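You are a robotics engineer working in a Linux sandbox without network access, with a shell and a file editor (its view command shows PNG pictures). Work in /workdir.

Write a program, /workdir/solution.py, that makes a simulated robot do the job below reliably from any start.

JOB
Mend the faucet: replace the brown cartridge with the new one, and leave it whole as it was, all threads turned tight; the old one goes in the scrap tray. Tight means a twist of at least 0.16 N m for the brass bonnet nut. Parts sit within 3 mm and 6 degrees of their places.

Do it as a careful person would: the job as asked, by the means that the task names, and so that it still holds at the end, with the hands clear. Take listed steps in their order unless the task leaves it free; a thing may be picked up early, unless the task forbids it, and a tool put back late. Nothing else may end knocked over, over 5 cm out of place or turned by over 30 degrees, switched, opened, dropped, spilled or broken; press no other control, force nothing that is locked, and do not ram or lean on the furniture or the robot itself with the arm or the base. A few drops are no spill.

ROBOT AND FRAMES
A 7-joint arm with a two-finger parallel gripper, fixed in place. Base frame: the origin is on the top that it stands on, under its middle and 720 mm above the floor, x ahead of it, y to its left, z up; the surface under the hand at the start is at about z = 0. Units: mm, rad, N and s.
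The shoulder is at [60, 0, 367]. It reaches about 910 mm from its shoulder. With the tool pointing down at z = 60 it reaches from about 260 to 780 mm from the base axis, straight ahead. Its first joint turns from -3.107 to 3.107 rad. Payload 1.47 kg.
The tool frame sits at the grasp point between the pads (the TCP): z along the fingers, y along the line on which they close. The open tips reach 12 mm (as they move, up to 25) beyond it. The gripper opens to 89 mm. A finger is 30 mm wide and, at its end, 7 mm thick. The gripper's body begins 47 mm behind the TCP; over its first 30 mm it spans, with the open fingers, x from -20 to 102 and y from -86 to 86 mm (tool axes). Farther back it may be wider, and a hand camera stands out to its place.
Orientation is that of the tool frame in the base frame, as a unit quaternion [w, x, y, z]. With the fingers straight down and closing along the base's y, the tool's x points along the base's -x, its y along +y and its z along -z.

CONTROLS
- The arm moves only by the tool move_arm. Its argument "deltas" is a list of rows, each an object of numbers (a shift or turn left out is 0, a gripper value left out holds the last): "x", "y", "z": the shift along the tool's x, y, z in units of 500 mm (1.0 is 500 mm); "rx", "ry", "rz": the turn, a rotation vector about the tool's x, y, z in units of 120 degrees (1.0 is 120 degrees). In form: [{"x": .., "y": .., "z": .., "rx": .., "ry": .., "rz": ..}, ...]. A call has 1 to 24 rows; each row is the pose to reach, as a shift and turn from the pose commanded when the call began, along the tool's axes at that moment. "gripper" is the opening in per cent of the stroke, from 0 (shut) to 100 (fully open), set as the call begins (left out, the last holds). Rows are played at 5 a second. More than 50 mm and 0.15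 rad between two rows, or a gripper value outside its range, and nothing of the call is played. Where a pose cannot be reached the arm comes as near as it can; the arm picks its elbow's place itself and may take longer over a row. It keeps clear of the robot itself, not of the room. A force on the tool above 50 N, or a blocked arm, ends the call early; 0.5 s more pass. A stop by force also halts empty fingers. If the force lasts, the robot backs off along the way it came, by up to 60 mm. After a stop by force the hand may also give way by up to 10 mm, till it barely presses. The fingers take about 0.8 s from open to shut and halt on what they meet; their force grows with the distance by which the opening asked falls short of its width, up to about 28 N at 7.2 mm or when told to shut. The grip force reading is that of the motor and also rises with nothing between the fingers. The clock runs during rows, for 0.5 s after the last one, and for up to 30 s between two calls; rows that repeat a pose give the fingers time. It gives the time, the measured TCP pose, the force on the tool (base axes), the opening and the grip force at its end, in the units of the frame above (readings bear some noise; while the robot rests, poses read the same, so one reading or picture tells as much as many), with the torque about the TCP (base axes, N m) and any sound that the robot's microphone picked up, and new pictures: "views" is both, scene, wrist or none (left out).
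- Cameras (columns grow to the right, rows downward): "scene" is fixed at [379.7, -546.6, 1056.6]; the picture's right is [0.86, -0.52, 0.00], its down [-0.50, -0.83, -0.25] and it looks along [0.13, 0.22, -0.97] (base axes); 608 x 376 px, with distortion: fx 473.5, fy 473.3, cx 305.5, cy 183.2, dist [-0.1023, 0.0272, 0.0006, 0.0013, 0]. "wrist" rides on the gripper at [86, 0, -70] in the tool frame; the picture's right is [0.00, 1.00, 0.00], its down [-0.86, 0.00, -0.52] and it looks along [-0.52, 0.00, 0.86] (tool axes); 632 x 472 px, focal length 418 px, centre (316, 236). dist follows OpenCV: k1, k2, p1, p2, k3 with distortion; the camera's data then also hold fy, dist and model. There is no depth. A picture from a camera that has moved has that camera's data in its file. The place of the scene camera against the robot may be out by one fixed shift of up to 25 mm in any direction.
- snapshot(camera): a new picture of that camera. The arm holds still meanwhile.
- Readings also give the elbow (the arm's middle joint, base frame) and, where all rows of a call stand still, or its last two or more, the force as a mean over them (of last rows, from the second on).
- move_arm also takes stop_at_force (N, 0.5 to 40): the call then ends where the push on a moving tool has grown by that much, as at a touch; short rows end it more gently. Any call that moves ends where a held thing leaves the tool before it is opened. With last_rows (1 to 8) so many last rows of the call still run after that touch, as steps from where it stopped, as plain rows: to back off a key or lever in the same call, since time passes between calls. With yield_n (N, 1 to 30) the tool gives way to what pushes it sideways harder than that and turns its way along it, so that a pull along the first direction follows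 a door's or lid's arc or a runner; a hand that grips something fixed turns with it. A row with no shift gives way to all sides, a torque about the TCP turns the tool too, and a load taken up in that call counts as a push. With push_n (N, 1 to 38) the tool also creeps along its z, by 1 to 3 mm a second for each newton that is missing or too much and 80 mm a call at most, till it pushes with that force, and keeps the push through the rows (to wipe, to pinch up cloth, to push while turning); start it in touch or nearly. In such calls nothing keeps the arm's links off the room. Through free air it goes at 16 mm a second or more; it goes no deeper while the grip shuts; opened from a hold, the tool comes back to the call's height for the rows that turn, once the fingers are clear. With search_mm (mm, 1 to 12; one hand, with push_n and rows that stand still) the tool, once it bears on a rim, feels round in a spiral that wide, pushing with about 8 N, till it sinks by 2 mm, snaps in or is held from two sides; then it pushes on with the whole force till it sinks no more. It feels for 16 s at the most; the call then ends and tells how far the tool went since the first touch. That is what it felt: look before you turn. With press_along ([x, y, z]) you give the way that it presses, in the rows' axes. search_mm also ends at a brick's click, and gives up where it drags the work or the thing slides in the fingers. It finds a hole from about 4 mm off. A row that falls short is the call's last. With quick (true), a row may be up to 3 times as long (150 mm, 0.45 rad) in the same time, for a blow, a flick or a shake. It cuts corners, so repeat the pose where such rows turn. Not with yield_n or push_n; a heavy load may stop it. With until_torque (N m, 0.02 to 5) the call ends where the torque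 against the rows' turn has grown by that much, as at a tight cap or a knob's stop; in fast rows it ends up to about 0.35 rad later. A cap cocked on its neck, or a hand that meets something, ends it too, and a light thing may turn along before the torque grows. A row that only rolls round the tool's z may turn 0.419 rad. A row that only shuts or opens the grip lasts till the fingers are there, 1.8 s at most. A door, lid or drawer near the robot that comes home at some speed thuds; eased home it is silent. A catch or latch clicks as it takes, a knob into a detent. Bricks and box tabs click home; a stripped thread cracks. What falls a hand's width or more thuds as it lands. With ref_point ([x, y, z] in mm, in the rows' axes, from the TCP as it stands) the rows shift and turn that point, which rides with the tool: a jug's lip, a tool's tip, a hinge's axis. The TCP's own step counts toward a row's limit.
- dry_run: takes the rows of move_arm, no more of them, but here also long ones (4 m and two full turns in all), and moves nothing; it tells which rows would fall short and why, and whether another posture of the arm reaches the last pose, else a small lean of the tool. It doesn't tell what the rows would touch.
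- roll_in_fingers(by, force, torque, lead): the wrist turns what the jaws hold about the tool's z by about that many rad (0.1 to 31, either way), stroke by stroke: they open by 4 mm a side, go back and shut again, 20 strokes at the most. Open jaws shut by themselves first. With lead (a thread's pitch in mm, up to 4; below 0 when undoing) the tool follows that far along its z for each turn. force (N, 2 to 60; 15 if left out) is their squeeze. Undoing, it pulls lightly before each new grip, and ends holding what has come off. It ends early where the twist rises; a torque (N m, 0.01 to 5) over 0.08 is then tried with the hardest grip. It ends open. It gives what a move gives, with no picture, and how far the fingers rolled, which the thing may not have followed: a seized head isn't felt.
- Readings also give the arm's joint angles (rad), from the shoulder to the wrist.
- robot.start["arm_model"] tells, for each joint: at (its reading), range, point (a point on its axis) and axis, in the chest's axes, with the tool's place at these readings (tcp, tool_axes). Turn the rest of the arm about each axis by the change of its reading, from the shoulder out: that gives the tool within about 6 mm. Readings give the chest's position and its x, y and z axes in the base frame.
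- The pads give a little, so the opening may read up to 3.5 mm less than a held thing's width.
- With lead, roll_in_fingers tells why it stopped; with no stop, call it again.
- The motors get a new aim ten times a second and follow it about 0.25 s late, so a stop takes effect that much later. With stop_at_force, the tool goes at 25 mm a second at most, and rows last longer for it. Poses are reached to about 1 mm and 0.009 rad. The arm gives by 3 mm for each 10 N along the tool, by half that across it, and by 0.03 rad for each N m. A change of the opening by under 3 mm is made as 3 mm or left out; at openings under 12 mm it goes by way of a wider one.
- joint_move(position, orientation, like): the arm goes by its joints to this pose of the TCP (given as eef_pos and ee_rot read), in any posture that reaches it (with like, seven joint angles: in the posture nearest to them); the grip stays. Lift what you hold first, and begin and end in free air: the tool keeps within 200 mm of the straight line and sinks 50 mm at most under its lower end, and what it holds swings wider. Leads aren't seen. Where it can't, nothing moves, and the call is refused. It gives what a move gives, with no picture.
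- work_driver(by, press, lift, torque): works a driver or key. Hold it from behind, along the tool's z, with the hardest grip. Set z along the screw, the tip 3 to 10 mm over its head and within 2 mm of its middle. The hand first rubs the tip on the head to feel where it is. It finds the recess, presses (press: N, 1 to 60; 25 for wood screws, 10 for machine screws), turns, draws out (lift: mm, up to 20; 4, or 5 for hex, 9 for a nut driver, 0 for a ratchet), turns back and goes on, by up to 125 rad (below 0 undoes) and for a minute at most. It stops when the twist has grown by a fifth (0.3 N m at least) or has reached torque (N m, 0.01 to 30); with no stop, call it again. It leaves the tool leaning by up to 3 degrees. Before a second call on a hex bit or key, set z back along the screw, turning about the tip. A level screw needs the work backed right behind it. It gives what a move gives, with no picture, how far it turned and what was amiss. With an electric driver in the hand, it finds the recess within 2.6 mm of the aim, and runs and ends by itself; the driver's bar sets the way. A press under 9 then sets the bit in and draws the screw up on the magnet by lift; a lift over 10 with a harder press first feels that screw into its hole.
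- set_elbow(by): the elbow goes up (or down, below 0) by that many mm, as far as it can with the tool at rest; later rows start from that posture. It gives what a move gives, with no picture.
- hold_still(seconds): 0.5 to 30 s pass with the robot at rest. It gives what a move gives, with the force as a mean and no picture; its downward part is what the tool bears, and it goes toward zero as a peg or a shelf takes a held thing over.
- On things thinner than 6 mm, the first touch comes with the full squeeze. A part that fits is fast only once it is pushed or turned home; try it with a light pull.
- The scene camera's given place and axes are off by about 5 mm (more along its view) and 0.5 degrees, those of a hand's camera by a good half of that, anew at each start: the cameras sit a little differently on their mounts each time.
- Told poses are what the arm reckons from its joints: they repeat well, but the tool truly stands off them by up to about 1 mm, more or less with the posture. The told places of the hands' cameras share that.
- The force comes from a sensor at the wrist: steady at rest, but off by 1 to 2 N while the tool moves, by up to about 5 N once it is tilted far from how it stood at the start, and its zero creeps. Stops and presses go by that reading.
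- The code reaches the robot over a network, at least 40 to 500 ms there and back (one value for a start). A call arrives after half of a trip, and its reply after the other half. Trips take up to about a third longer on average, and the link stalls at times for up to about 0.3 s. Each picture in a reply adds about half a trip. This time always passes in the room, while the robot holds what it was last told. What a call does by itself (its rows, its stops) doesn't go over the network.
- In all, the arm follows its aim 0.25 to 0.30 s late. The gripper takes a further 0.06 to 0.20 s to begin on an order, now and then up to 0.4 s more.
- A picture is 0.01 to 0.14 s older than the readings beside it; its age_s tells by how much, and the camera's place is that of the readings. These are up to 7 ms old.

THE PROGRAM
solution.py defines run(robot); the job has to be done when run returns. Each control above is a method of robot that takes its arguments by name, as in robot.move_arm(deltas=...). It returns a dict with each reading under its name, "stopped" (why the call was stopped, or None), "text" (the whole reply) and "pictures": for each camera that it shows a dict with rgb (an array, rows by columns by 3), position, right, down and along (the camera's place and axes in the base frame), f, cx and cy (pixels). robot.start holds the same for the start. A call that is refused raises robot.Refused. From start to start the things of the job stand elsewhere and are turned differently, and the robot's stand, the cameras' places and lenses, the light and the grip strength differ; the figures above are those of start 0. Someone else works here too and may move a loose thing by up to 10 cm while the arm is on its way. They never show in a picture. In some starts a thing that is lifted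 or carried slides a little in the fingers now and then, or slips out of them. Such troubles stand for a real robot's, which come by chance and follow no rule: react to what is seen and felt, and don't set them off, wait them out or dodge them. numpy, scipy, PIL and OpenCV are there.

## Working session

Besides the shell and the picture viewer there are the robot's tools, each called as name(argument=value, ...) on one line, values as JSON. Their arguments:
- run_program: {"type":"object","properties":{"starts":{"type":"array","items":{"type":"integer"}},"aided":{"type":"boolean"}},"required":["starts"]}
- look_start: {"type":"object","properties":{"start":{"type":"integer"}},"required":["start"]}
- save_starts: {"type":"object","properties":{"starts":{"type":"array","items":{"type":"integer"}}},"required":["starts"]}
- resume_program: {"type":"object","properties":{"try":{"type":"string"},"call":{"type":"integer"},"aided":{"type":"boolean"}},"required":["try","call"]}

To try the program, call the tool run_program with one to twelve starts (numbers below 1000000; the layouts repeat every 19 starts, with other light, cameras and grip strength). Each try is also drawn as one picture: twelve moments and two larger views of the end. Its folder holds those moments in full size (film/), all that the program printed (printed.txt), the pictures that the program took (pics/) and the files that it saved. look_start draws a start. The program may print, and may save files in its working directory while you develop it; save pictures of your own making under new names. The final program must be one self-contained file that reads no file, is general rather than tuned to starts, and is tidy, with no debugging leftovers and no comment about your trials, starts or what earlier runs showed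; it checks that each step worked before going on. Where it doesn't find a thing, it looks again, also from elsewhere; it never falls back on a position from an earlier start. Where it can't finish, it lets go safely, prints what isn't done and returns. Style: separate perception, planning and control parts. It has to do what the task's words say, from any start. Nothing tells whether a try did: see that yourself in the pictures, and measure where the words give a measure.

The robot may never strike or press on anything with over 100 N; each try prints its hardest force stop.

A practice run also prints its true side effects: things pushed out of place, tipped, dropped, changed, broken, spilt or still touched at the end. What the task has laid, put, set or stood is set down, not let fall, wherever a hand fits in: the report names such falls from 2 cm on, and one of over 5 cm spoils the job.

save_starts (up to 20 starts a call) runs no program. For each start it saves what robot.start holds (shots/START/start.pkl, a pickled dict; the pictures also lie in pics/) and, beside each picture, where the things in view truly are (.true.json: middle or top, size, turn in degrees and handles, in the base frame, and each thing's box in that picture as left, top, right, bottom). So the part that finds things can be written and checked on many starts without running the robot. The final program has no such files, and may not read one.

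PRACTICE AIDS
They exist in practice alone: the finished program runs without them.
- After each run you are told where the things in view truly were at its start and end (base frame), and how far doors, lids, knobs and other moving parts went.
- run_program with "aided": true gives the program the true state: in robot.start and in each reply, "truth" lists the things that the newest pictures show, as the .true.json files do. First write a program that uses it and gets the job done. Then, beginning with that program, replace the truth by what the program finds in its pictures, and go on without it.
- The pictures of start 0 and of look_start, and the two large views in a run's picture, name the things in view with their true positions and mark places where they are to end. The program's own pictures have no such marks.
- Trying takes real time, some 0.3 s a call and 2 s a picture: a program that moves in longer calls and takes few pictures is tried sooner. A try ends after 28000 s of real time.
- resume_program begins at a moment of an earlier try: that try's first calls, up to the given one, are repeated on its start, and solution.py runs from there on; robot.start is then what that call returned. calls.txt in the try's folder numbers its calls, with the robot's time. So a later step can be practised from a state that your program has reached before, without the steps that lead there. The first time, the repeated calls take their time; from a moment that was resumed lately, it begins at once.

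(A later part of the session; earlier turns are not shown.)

View /tmp/m0.png

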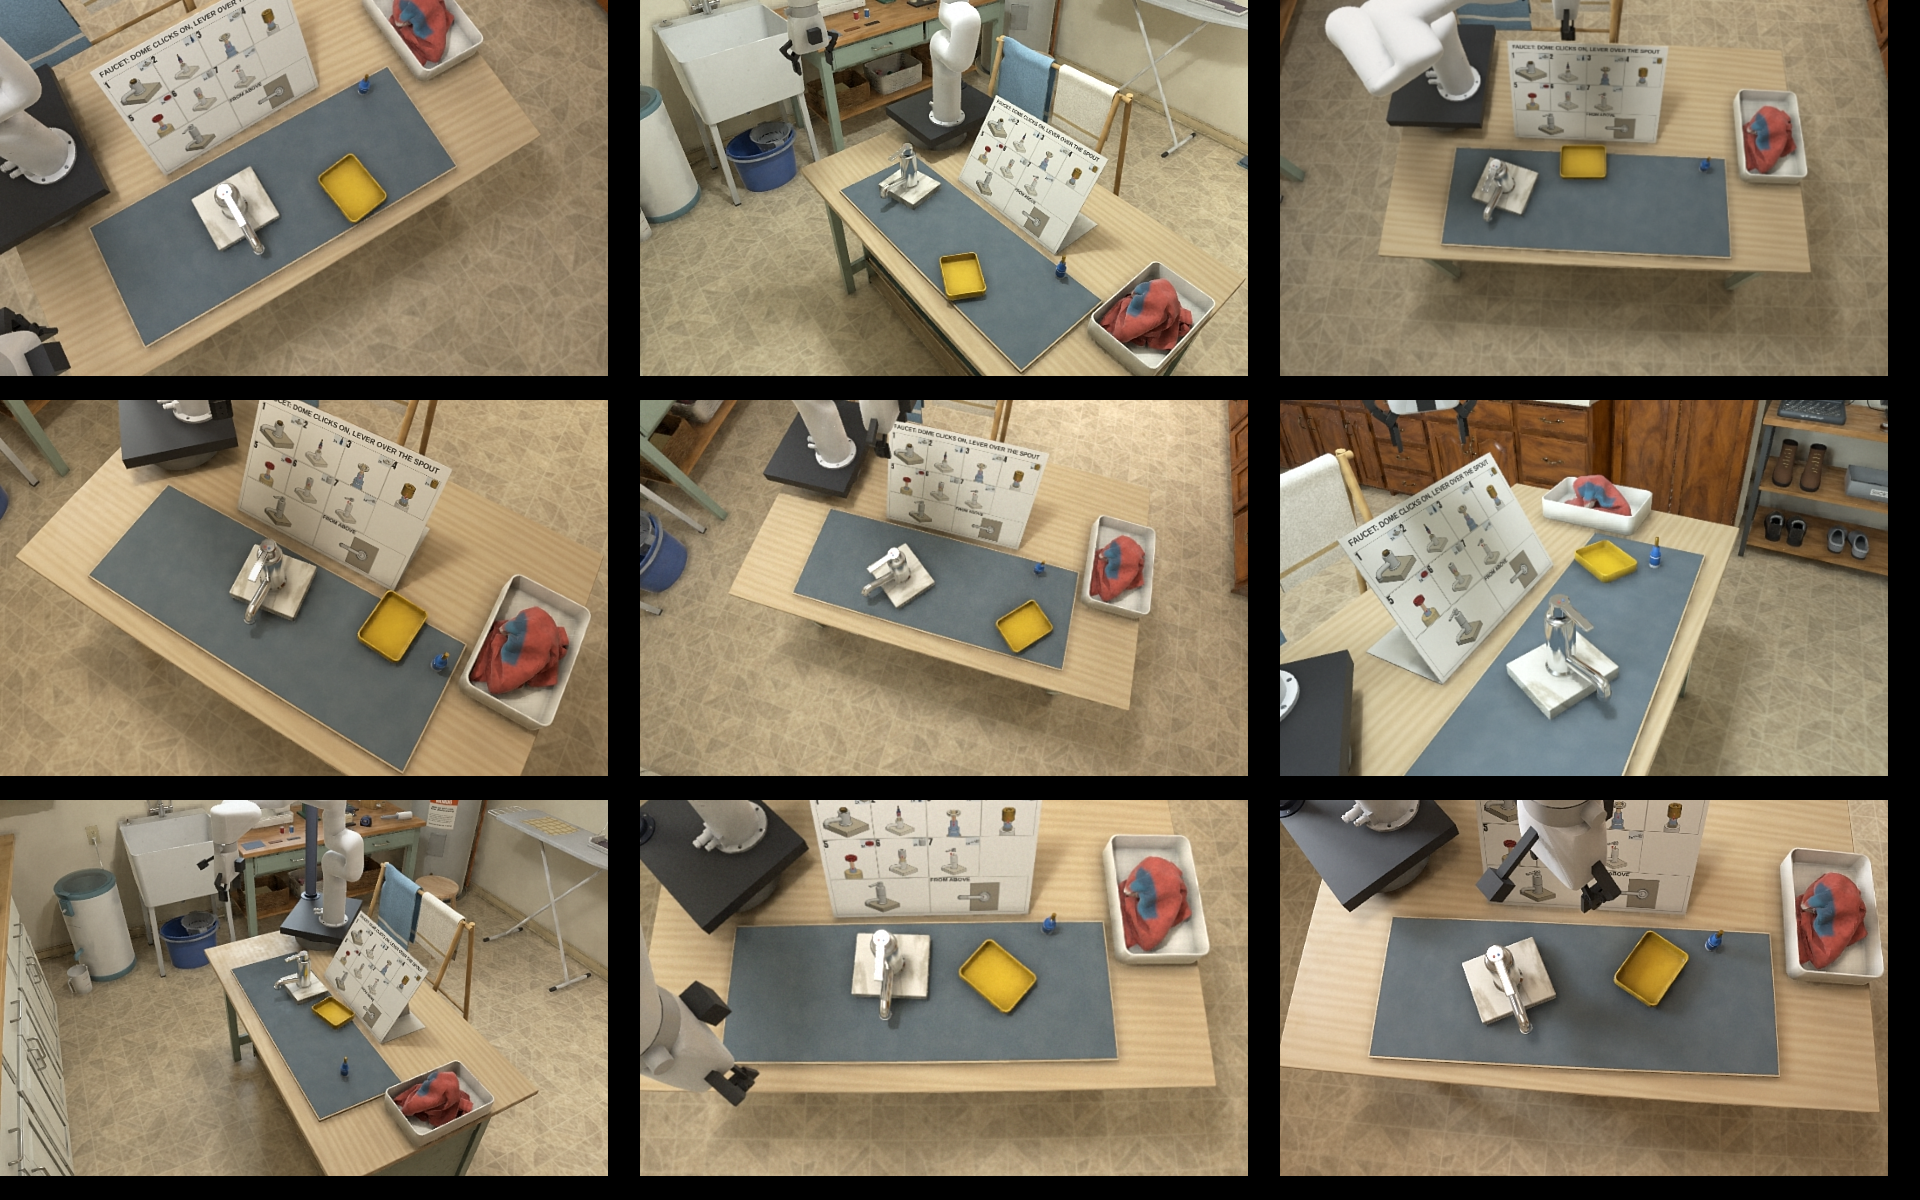

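View /tmp/m9.png

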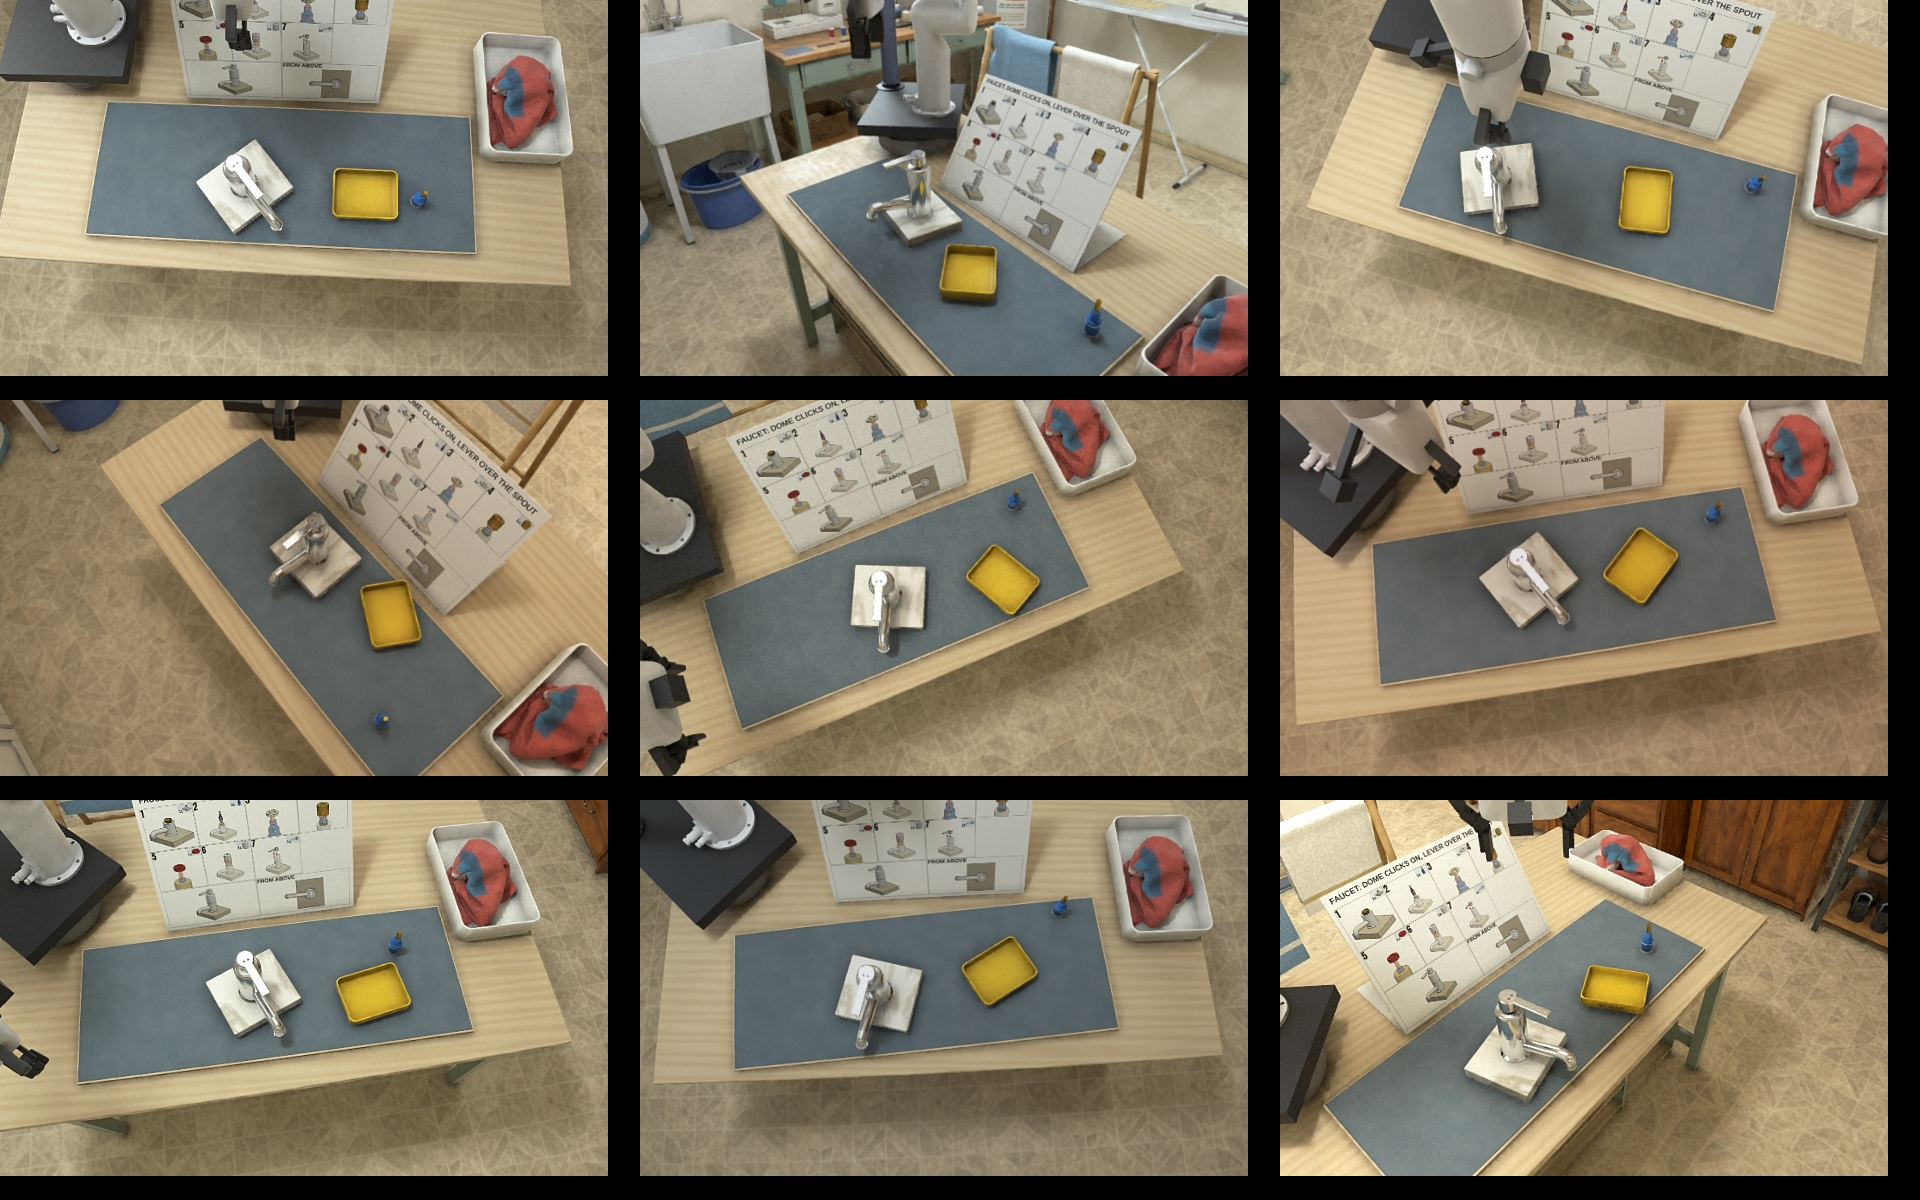

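View /tmp/w0.png

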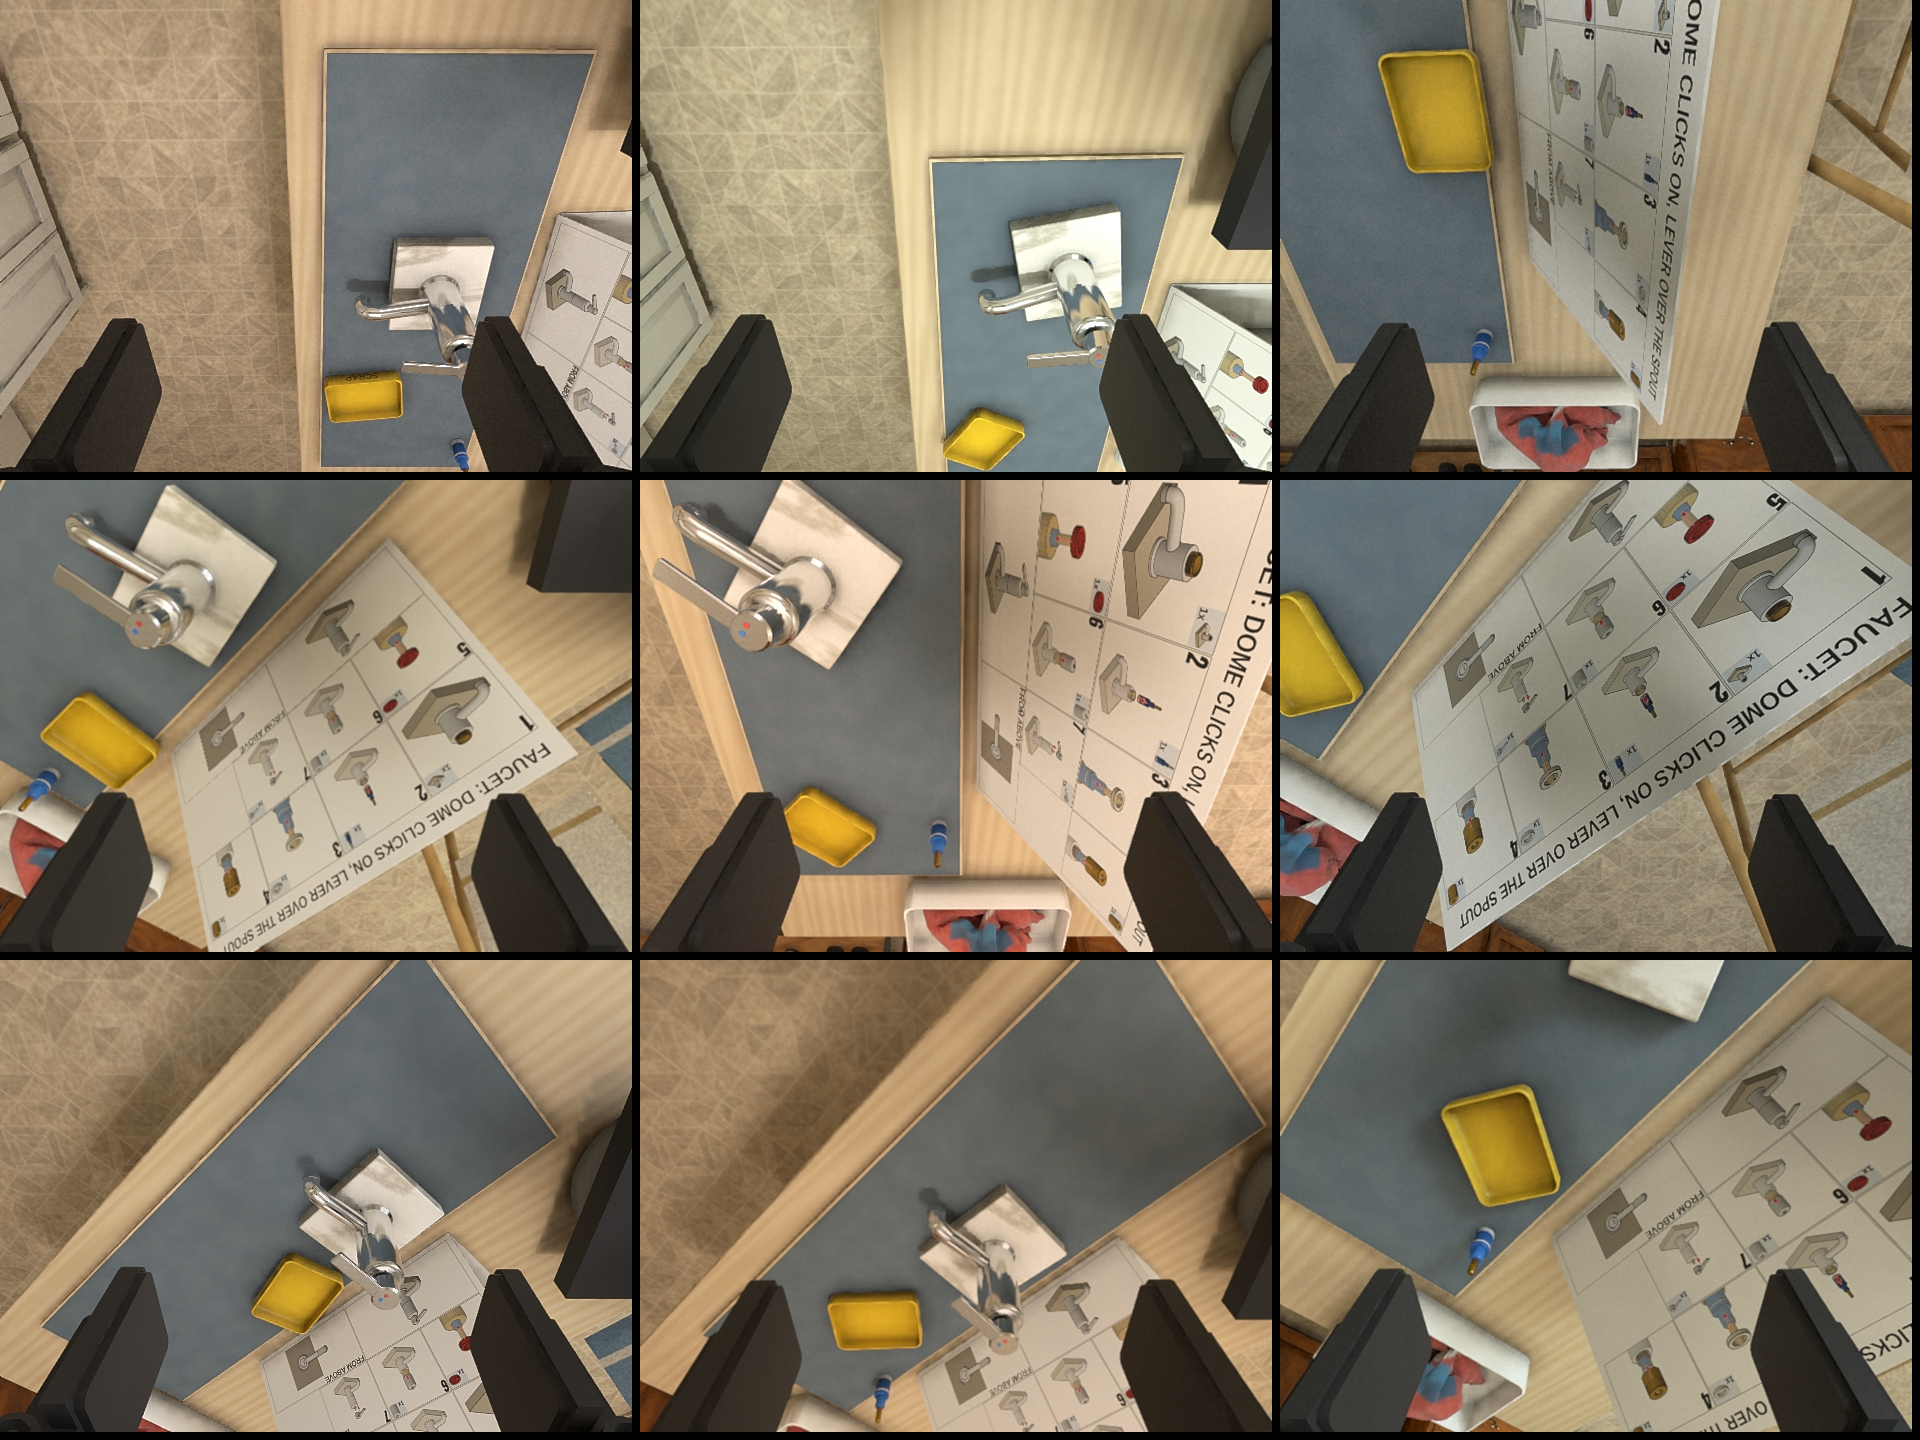

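```bash
mkdir -p /workdir/dev && cd /workdir/dev && cat > base.py <<'EOF'
import numpy as np, cv2, pickle, math
from scipy.spatial.transform import Rotation as Rot

def unit(v):
    v=np.asarray(v,float); return v/np.linalg.norm(v)
def quat_R(q):
    return Rot.from_quat([q[1],q[2],q[3],q[0]]).as_matrix()
def R_quat(R):
    q=Rot.from_matrix(R).as_quat(); return [q[3],q[0],q[1],q[2]]
def down(yaw,tilt=0.0):
    """fingers down; tool x (camera side) points along heading yaw. tilt>0 swings the camera toward level"""
    c,s=math.cos(yaw),math.sin(yaw)
    R=np.array([[c,s,0],[s,-c,0],[0,0,-1.]])
    return R@Rot.from_rotvec([0,-tilt,0]).as_matrix()
CAM_P=np.array([86,0,-70.]); CAM_A=unit([-0.518,0,0.855])
class Arm:
    def __init__(s,robot):
        s.r=robot; s.take(robot.start); s.sync(); s.n=0
    def take(s,o):
        s.o=o; s.p=np.array(o['eef_pos'],float); s.R=quat_R(o['ee_rot']); return o
    def sync(s):
        s.cp=s.p.copy(); s.cR=s.R.copy()
    def rows(s,way,step=45,astep=0.14):
        out=[]; p0,R0=s.cp,s.cR
        for p,R in way:
            p=np.asarray(p,float)
            rv=Rot.from_matrix(R0.T@R).as_rotvec()
            n=max(1,int(np.ceil(max(np.linalg.norm(p-p0)/step,np.linalg.norm(rv)/astep))))
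            for i in range(1,n+1):
                out.append((p0+(p-p0)*i/n,R0@Rot.from_rotvec(rv*i/n).as_matrix()))
            p0,R0=p,R
        return out
    def deltas(s,poses):
        d=[]
        for p,R in poses:
            t=s.cR.T@(p-s.cp)/500; r=Rot.from_matrix(s.cR.T@R).as_rotvec()/(2*np.pi/3)
            d.append(dict(x=float(t[0]),y=float(t[1]),z=float(t[2]),rx=float(r[0]),ry=float(r[1]),rz=float(r[2])))
        return d
    def path(s,way,grip=None,views=None,step=45,astep=0.14,hold=0,**kw):
        poses=s.rows(way,step,astep); poses+= [poses[-1]]*hold
        while poses:
            part,poses=poses[:20],poses[20:]
            d=s.deltas(part)
            if grip is not None:
                for x in d: x['gripper']=float(np.clip(grip/88.8*100,0,100))
            k=dict(kw)
            if views and not poses: k['views']=views
            o=s.take(s.r.move_arm(deltas=d,**k))
            if o['stopped'] or 'push_n' in kw or 'yield_n' in kw:
                s.sync(); return o
            s.cp,s.cR=part[-1]
        return o
    def go(s,p=None,R=None,**kw):
        return s.path([(s.cp if p is None else np.asarray(p,float),s.cR if R is None else R)],**kw)
    def by(s,v,**kw):
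        return s.go(s.cp+np.asarray(v,float),**kw)
    def grip(s,w,**kw):
        return s.go(grip=w,**kw)
    def look(s,target,yaw,dist,tilt=0.0,views='wrist'):
        R=down(yaw,tilt); p=np.asarray(target,float)-R@CAM_A*dist-R@CAM_P
        return s.go(p,R,views=views,hold=2)
    def say(s,tag=''):
        o=s.o
        print(tag,'t',o['time'],'p',o['eef_pos'],'cmd',np.round(s.cp,1),'F',o['contact_force'],'M',o['moment'],'w',o['width'],'g',o['grasp_force'],'q',o['joint angles'],'stop',o['stopped'],
          [l for l in o['text'].split('\n') if l.split(':')[0] not in ('time','eef_pos','ee_rot','contact_force','moment','width','grasp_force','joint angles','elbow','chest position','chest axes')])
    def truth(s,*names):
        for t in s.o.get('truth',[]) or []:
            if not names or any(n in t['name'] for n in names): print('   ',{k:v for k,v in t.items() if k!='box'})
EOF
cat > e1.py <<'EOF'
def run(robot):
    a=Arm(robot)
    print(type(robot.start['truth'])); a.truth()
    Y=-np.pi/2
    a.go([300,-380,400],down(Y)); a.say('a')
    a.look([350,-45,150],Y,230,0.35); a.say('card1')
    a.look([540,-45,150],Y,230,0.35); a.say('card2')
    a.go([450,-300,350],down(Y))
    a.look([355,-288,170],Y,200,0); a.say('f1'); a.truth()
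    a.look([355,-288,170],Y,260,-0.54); a.say('f1 top')
    a.go([300,-300,350],down(-np.pi))
    a.look([355,-288,150],-np.pi,200,0.); a.say('f2')
    a.go([500,-300,350],down(Y))
    a.look([752,-188,50],Y-0.8,170,0.); a.say('c1'); a.truth()
    a.look([752,-188,50],Y,170,0.); a.say('c2')
    a.look([752,-188,50],Y,200,0.5); a.say('c3')
    a.go([600,-300,350],down(Y))
EOF
cat > mk.sh <<'EOF'
#!/bin/bash
cd /workdir/dev; cat "$@" > ../solution.py
EOF
chmod +x mk.sh; ./mk.sh base.py e1.py
```

```text
(no output)
```

run_program(starts=[0], aided=true)

```text
start 0: the program ran to its end; ended at 31 s after 13 calls; force stops 0; side effects: none; picture: runs/002_start0/film.png
truly, at the start (base frame, mm): faucet body middle [355.0, -315.0, 62.0], turned 0.0 degrees; new cartridge middle [752.0, -188.0, 52.0], turned 130.0 degrees; chrome faucet lever middle [355.0, -318.0, 169.0], turned 0.0 degrees; chrome dome cover middle [355.0, -288.0, 127.0], turned 0.0 degrees; scrap tray top [598.0, -380.0, 16.0], turned -83.0 degrees
truly, at the end (base frame, mm): faucet body middle [355.0, -315.0, 62.0], turned 0.0 degrees; new cartridge middle [752.0, -188.0, 52.0], turned 130.0 degrees; chrome faucet lever middle [355.0, -318.0, 169.0], turned 0.0 degrees; chrome dome cover middle [355.0, -288.0, 127.0], turned 0.0 degrees; scrap tray top [598.0, -380.0, 16.0], turned -83.0 degrees; leaflet middle [457.0, -31.0, 133.0], turned 2.0 degrees; scrap tray middle [598.0, -380.0, 25.0], turned -83.0 degrees; faucet parts board middle [442.0, -305.0, 6.0], turned -1.0 degrees
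 [750.8, -189.7, 125.9] cmd [ 750.5 -189.5  125.4] F [0.0, -0.1, 0.3] M [0.01, -0.01, 0.0] w 88.8 g 0.0 q [-0.422, 1.239, 0.414, 0.719, -0.414, 1.237, 2.234] stop None ['mean force: [0.32, -0.19, -0.02]', "joints allow a turn about the tool's z of: [0.873, -5.411]"]
    {'name': 'faucet body', 'centre': [355.0, -315.0, 62.0], 'size': [150.0, 185.0, 99.0], 'yaw': 0.0, 'tilt': 0, 'foot_top_z': [12.0, 111.0]}
    {'name': 'new cartridge', 'centre': [752.0, -188.0, 52.0], 'size': [25.0, 25.0, 79.0], 'yaw': 130.0, 'tilt': 0, 'foot_top_z': [12.0, 91.0]}
    {'name': 'chrome faucet lever', 'centre': [355.0, -318.0, 169.0], 'size': [32.0, 91.0, 23.0], 'yaw': 0.0, 'tilt': 5, 'foot_top_z': [154.0, 185.0]}
    {'name': 'chrome dome cover', 'centre': [355.0, -288.0, 127.0], 'size': [50.0, 50.0, 56.0], 'yaw': 0.0, 'tilt': 0, 'foot_top_z': [99.0, 156.0]}
    {'name': 'scrap tray', 'top': [598.0, -380.0, 16.0], 'size': [120.0, 90.0], 'yaw': -83.0}
    {'name': 'small red t-shirt', 'centre': [967.0, -103.0, 38.0], 'corners': [[988.0, 12.0, 10.0], [893.0, -85.0, 14.0], [906.0, -213.0, 12.0], [1060.0, -132.0, 25.0]], 'top_z': 118.0, 'own_corners': [[972.0, -181.0, 7.0], [965.0, -120.0, 6.0], [1058.0, -61.0, 11.0], [904.0, -170.0, 6.0]], 'lies_open': 0.19, 'neck': [989.0, -10.0, 7.0]}
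    {'name': 'scrap tray', 'centre': [598.0, -380.0, 25.0], 'size': [130.0, 100.0, 25.0], 'yaw': -83.0, 'tilt': 0, 'foot_top_z': [12.0, 37.0]}
    {'name': 'white wash tub', 'centre': [976.0, -101.0, 30.0], 'size': [180.0, 280.0, 60.0], 'yaw': 0.0, 'tilt': 0, 'foot_top_z': [0.0, 60.0]}
    {'name': 'leaflet', 'centre': [457.0, -31.0, 133.0], 'size': [420.0, 193.0, 265.0], 'yaw': 2.0, 'tilt': 0, 'foot_top_z': [0.0, 265.0]}
    {'name': 'faucet parts board', 'centre': [442.0, -305.0, 6.0], 'size': [800.0, 300.0, 12.0], 'yaw': -1.0, 'tilt': 0, 'foot_top_z': [0.0, 12.0]}
c2 t 26.8 p [751.4, -190.4, 124.7] cmd [ 752.  -190.1  125.4] F [-0.2, 0.2, -0.1] M [-0.03, -0.04, -0.01] w 88.8 g 0.0 q [-0.438, 1.265, 0.482, 0.689, -0.482, 1.26, 1.445] stop None ['mean force: [-0.15, 0.1, -0.1]', "joints allow a turn about the tool's z of: [1.745, -4.538]"]
c3 t 27.7 p [751.8, -200.9, 126.8] cmd [ 752.  -251.9  130.2] F [-0.3, -0.4, 0.1] M [0.03, -0.03, 0.0] w 88.8 g 0.0 q [-0.391, 1.421, 0.499, 0.367, -0.429, 1.41, 1.347] stop None ['out of reach, approached as far as the arm can: row 1 (row 1: the arm is stretched; short by 7.0 mm and 0.052 rad)', "joints allow a turn about the tool's z of: [1.745, -4.363]"]
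```

```bash
cd /workdir/runs/002_start0; ls . pics film; cat calls.txt | cut -c1-200; grep -v "^    " printed.txt | cut -c1-330
```

```text
.:
calls.txt
film
film.png
pics
printed.txt
solution.py

film:
00_0s.png
01_5s.png
02_5s.png
03_12s.png
04_12s.png
05_19s.png
06_19s.png
07_25s.png
08_25s.png
09_31s.png
10_31s.png
11_31s.png

pics:
000_scene.json
000_scene.png
000_wrist.json
000_wrist.png
002_wrist.json
002_wrist.png
004_wrist.json
004_wrist.png
006_wrist.json
006_wrist.png
008_wrist.json
008_wrist.png
010_wrist.json
010_wrist.png
013_wrist.json
013_wrist.png
015_wrist.json
015_wrist.png
016_wrist.json
016_wrist.png
1 3.0 s move_arm
2 5.4 s move_arm
3 7.5 s move_arm
4 9.9 s move_arm
5 12.3 s move_arm
6 14.2 s move_arm
7 17.3 s move_arm
8 18.9 s move_arm
9 21.9 s move_arm
10 24.5 s move_arm
11 26.8 s move_arm
12 27.7 s move_arm
13 30.8 s move_arm
<class 'list'>
a t 3.0 p [299.6, -380.1, 399.7] cmd [ 300. -380.  400.] F [0.1, -0.2, 0.3] M [0.01, 0.0, 0.01] w 88.8 g 0.0 q [-1.215, -0.103, 0.197, 1.943, 0.019, 1.299, 0.546] stop None ["joints allow a turn about the tool's z of: [2.443, -3.491]"]
card1 t 5.4 p [349.9, -119.6, 257.2] cmd [ 350.  -119.6  257.7] F [-0.1, -0.2, -0.1] M [0.04, -0.03, -0.02] w 88.8 g 0.1 q [-0.998, -0.316, 0.401, 2.536, 0.44, 1.15, 0.707] stop None ['mean force: [0.25, 0.33, -0.4]', "joints allow a turn about the tool's z of: [2.967, -3.84]"]
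card2 t 7.5 p [540.0, -119.6, 257.0] cmd [ 540.  -119.6  257.7] F [-0.2, -0.1, -0.2] M [0.03, -0.03, -0.01] w 88.8 g 0.1 q [-0.901, 0.288, 0.569, 1.95, 0.195, 1.073, 1.122] stop None ['mean force: [0.39, -0.22, -0.25]', "joints allow a turn about the tool's z of: [1.92, -5.061]"]
f1 t 12.3 p [354.7, -305.6, 270.4] cmd [ 355.  -305.6  271.1] F [-0.1, 0.0, 0.1] M [0.0, -0.03, 0.0] w 88.8 g 0.1 q [-1.086, -0.08, 0.279, 2.297, 0.026, 0.925, 0.745] stop None ['mean force: [-0.19, -0.03, -0.11]', "joints allow a turn about the tool's z of: [2.269, -3.84]"]
f1 top t 14.2 p [355.0, -251.4, 325.9] cmd [ 355.  -251.5  325.7] F [-0.1, 0.1, 0.3] M [0.01, -0.01, 0.0] w 88.8 g 0.1 q [-1.108, -0.552, 0.574, 2.627, -0.251, 0.707, 1.18] stop None ['mean force: [-0.24, 0.31, 0.35]', "joints allow a turn about the tool's z of: [2.793, -4.712]"]
f2 t 18.9 p [337.3, -287.7, 250.9] cmd [ 337.4 -288.   251.1] F [-0.1, -0.1, 0.0] M [0.01, -0.02, 0.01] w 88.8 g 0.1 q [-1.417, -0.155, 0.604, 2.416, 0.117, 0.859, 2.244] stop None ['mean force: [0.24, -0.18, -0.36]', "joints allow a turn about the tool's z of: [1.396, -5.411]"]
c1 t 24.5 p [750.8, -189.7, 125.9] cmd [ 750.5 -189.5  125.4] F [0.0, -0.1, 0.3] M [0.01, -0.01, 0.0] w 88.8 g 0.0 q [-0.422, 1.239, 0.414, 0.719, -0.414, 1.237, 2.234] stop None ['mean force: [0.32, -0.19, -0.02]', "joints allow a turn about the tool's z of: [0.873, -5.411]"]
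c2 t 26.8 p [751.4, -190.4, 124.7] cmd [ 752.  -190.1  125.4] F [-0.2, 0.2, -0.1] M [-0.03, -0.04, -0.01] w 88.8 g 0.0 q [-0.438, 1.265, 0.482, 0.689, -0.482, 1.26, 1.445] stop None ['mean force: [-0.15, 0.1, -0.1]', "joints allow a turn about the tool's z of: [1.745, -4.538]"]
c3 t 27.7 p [751.8, -200.9, 126.8] cmd [ 752.  -251.9  130.2] F [-0.3, -0.4, 0.1] M [0.03, -0.03, 0.0] w 88.8 g 0.0 q [-0.391, 1.421, 0.499, 0.367, -0.429, 1.41, 1.347] stop None ['out of reach, approached as far as the arm can: row 1 (row 1: the arm is stretched; short by 7.0 mm and 0.052 rad)', "joints allow a turn about the t
```

```bash
cd /workdir/dev; cat > mont.py <<'EOF'
import sys
from PIL import Image, ImageDraw
# mont.py out cols [crop=l,t,r,b] [scale=s] files...
out=sys.argv[1]; cols=int(sys.argv[2]); crop=None; sc=1; rot=0; ims=[]
for f in sys.argv[3:]:
    if f.startswith('crop='): crop=None if f=='crop=' else tuple(map(int,f[5:].split(',')))
    elif f.startswith('scale='): sc=float(f[6:])
    elif f.startswith('rot='): rot=int(f[4:])
    else:
        im=Image.open(f).convert('RGB')
        if crop: im=im.crop(crop)
        if rot: im=im.rotate(rot)
        im=im.resize((int(im.width*sc),int(im.height*sc)),Image.BICUBIC if sc>1 else Image.LANCZOS)
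        ImageDraw.Draw(im).text((3,3),'/'.join(x for x in f.split('/')[-3:] if x!='pics')[-28:],fill=(255,0,255))
        ims.append(im)
w=max(i.width for i in ims); h=max(i.height for i in ims)
M=Image.new('RGB',(w*cols,h*((len(ims)+cols-1)//cols)))
for i,im in enumerate(ims): M.paste(im,(i%cols*w,i//cols*h))
M.save(out)
EOF
P=../runs/002_start0/pics; python mont.py /tmp/a.png 2 rot=180 scale=1.4 $P/002_wrist.png $P/004_wrist.png; python mont.py /tmp/b.png 3 rot=180 crop=166,86,466,386 scale=1.7 $P/006_wrist.png $P/008_wrist.png $P/010_wrist.png crop=236,156,396,316 scale=3.2 $P/013_wrist.png $P/015_wrist.png
```

```text
(no output)
```

View /tmp/a.png

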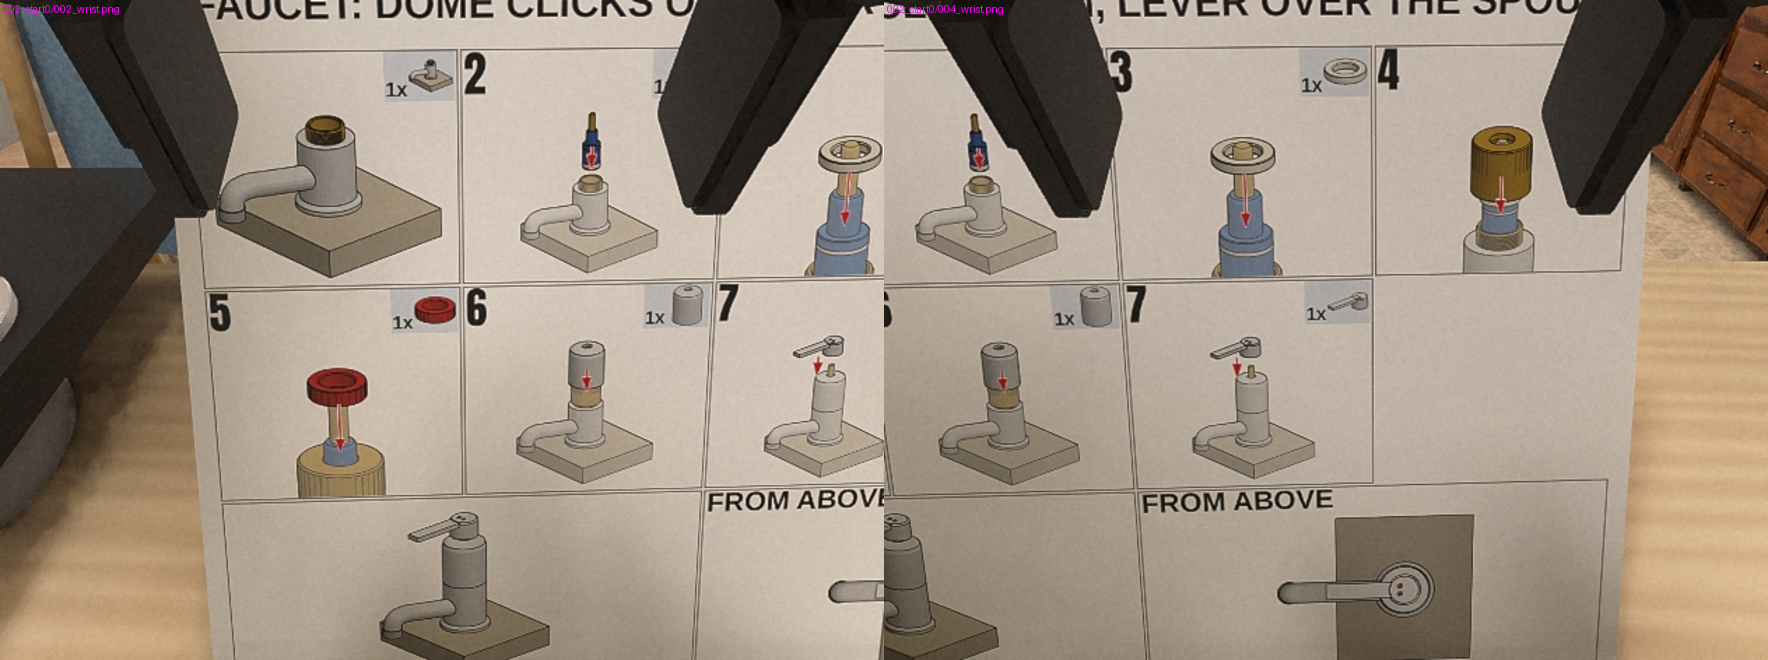

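View /tmp/b.png

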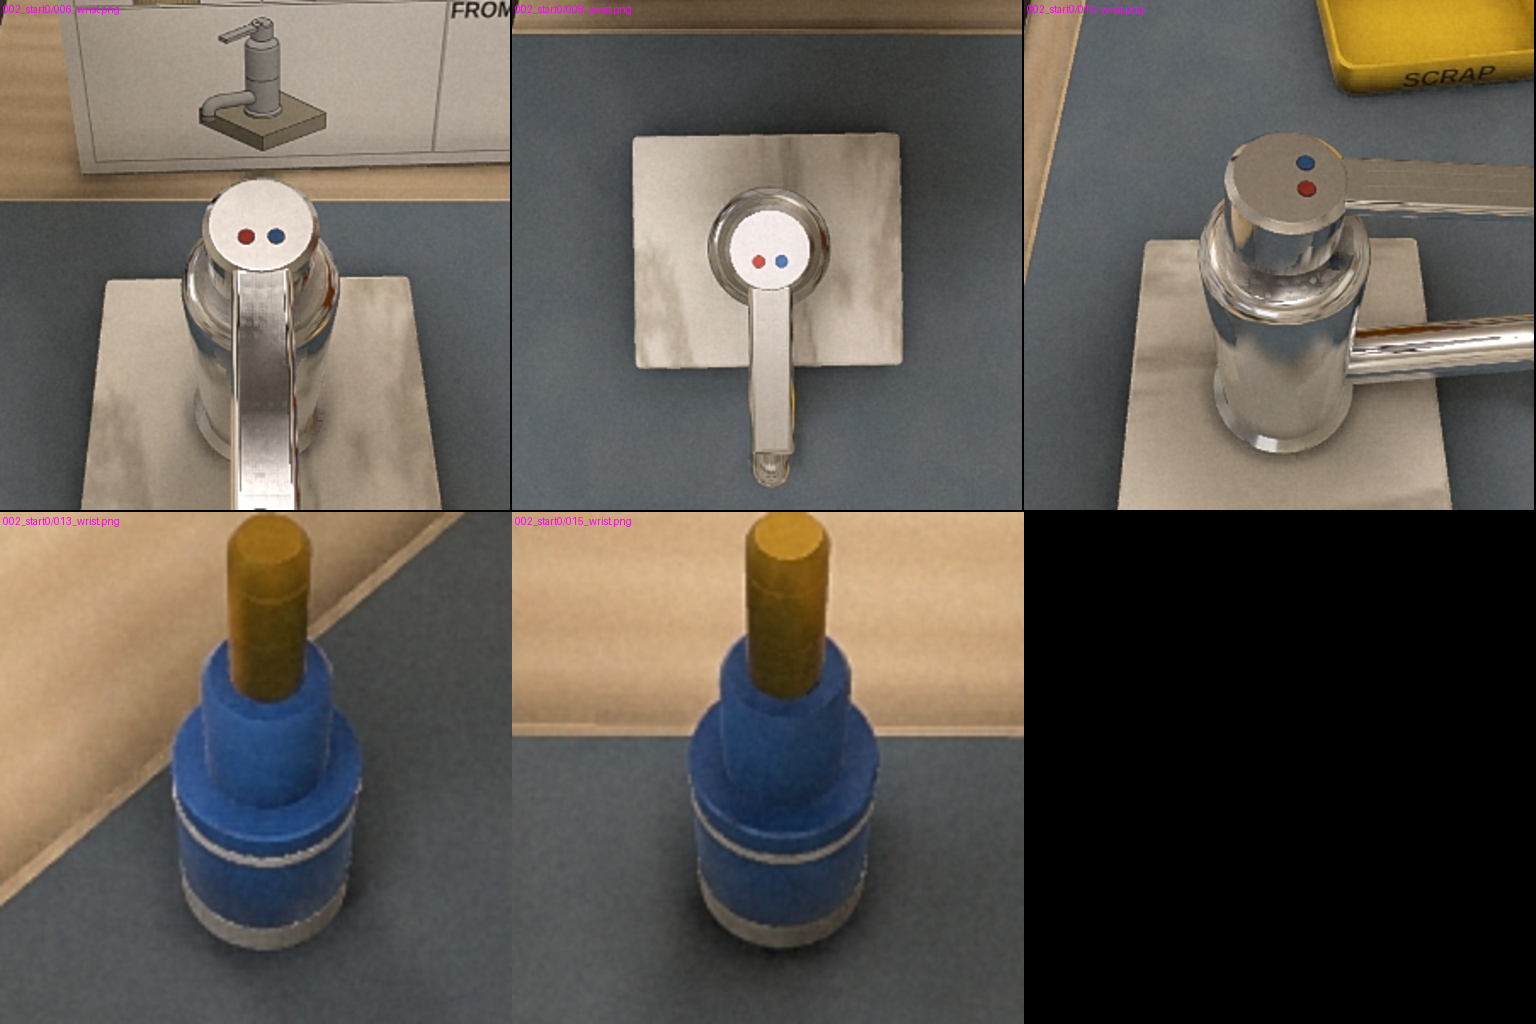

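```bash
cd /workdir/dev; cat > e2.py <<'EOF'
def run(robot):
    a=Arm(robot)
    Y=-np.pi/2
    a.go([480,-300,300],down(Y))
    a.go([150,-400,300]); a.go([150,-400,50])
    for w in (88.8,70,55,45,35,25,15,0):
        a.go([150,-400,48],grip=w,hold=5,views='wrist')
        a.go([150,-400,15],stop_at_force=3,step=3); a.say('touch %d'%w)
        o=a.take(robot.hold_still(seconds=0.5)); a.say('   ')
    a.go([150,-400,260],grip=60)
    a.go([355,-288,260],views='wrist'); a.truth('lever','dome')
    a.go([355,-288,186],hold=2,views='wrist'); a.say('at lever')
    a.grip(0,views='wrist'); a.say('grip')
    for i in range(8):
        a.by([0,0,2.5],hold=2); a.say('pull')
    a.by([0,0,40],views='both'); a.say('up'); a.truth('lever','dome','body','cartr')
EOF
./mk.sh base.py e2.py
```

```text
(no output)
```

run_program(starts=[0], aided=true)

```text
start 0: the program crashed; ended at 9 s after 4 calls; force stops 0; side effects: none; picture: runs/003_start0/film.png
truly, at the start (base frame, mm): faucet body middle [355.0, -315.0, 62.0], turned 0.0 degrees; new cartridge middle [752.0, -188.0, 52.0], turned 130.0 degrees; chrome faucet lever middle [355.0, -318.0, 169.0], turned 0.0 degrees; chrome dome cover middle [355.0, -288.0, 127.0], turned 0.0 degrees; scrap tray top [598.0, -380.0, 16.0], turned -83.0 degrees
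truly, at the end (base frame, mm): faucet body middle [355.0, -315.0, 62.0], turned 0.0 degrees; new cartridge middle [752.0, -188.0, 52.0], turned 130.0 degrees; chrome faucet lever middle [355.0, -318.0, 169.0], turned 0.0 degrees; chrome dome cover middle [355.0, -288.0, 127.0], turned 0.0 degrees; scrap tray top [598.0, -380.0, 16.0], turned -83.0 degrees; faucet parts board middle [442.0, -305.0, 6.0], turned -1.0 degrees; scrap tray middle [598.0, -380.0, 25.0], turned -83.0 degrees
Traceback (most recent call last):
  File "solution.py", line 75, in run
    a.go([150,-400,48],grip=w,hold=5,views='wrist')
    ~~~~^^^^^^^^^^^^^^^^^^^^^^^^^^^^^^^^^^^^^^^^^^^
  File "solution.py", line 54, in go
    return s.path([(s.cp if p is None else np.asarray(p,float),s.cR if R is None else R)],**kw)
           ~~~~~~^^^^^^^^^^^^^^^^^^^^^^^^^^^^^^^^^^^^^^^^^^^^^^^^^^^^^^^^^^^^^^^^^^^^^^^^^^^^^^
  File "solution.py", line 48, in path
    o=s.take(s.r.move_arm(deltas=d,**k))
             ~~~~~~~~~~~~^^^^^^^^^^^^^^
Refused: a row must be an object with the names that the interface gives
```

```bash
cd /workdir/runs/003_start0; ls pics/*.png; tail -3 calls.txt; sed -e 's/q \[[^]]*\]//' -e 's/, "joints allow.*//' printed.txt | cut -c1-260
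```

```text
pics/000_scene.png
pics/000_wrist.png
1 3.8 s move_arm
2 6.8 s move_arm
3 8.6 s move_arm
Traceback (most recent call last):
  File "solution.py", line 75, in run
    a.go([150,-400,48],grip=w,hold=5,views='wrist')
    ~~~~^^^^^^^^^^^^^^^^^^^^^^^^^^^^^^^^^^^^^^^^^^^
  File "solution.py", line 54, in go
    return s.path([(s.cp if p is None else np.asarray(p,float),s.cR if R is None else R)],**kw)
           ~~~~~~^^^^^^^^^^^^^^^^^^^^^^^^^^^^^^^^^^^^^^^^^^^^^^^^^^^^^^^^^^^^^^^^^^^^^^^^^^^^^^
  File "solution.py", line 48, in path
    o=s.take(s.r.move_arm(deltas=d,**k))
             ~~~~~~~~~~~~^^^^^^^^^^^^^^
Refused: a row must be an object with the names that the interface gives
```

```bash
cd /workdir/dev; python - <<'EOF'
s=open('base.py').read()
s=s.replace("""            if grip is not None:
                for x in d: x['gripper']=float(np.clip(grip/88.8*100,0,100))
            k=dict(kw)
""","""            k=dict(kw)
            if grip is not None: k['gripper']=float(np.clip(grip/88.8*100,0,100))
""")
open('base.py','w').write(s)
EOF
cat > pr.sh <<'EOF'
#!/bin/bash
d=$(ls -d /workdir/runs/* | tail -1); echo $d; ls $d/pics | grep png | tr '\n' ' '; echo; tail -1 $d/calls.txt; sed -e 's/q \[[^]]*\]//' -e 's/,\? \?"joints allow[^"]*"//' $d/printed.txt | cut -c1-${1:-260}
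EOF
chmod +x pr.sh; ./mk.sh base.py e2.py
```

```text
(no output)
```

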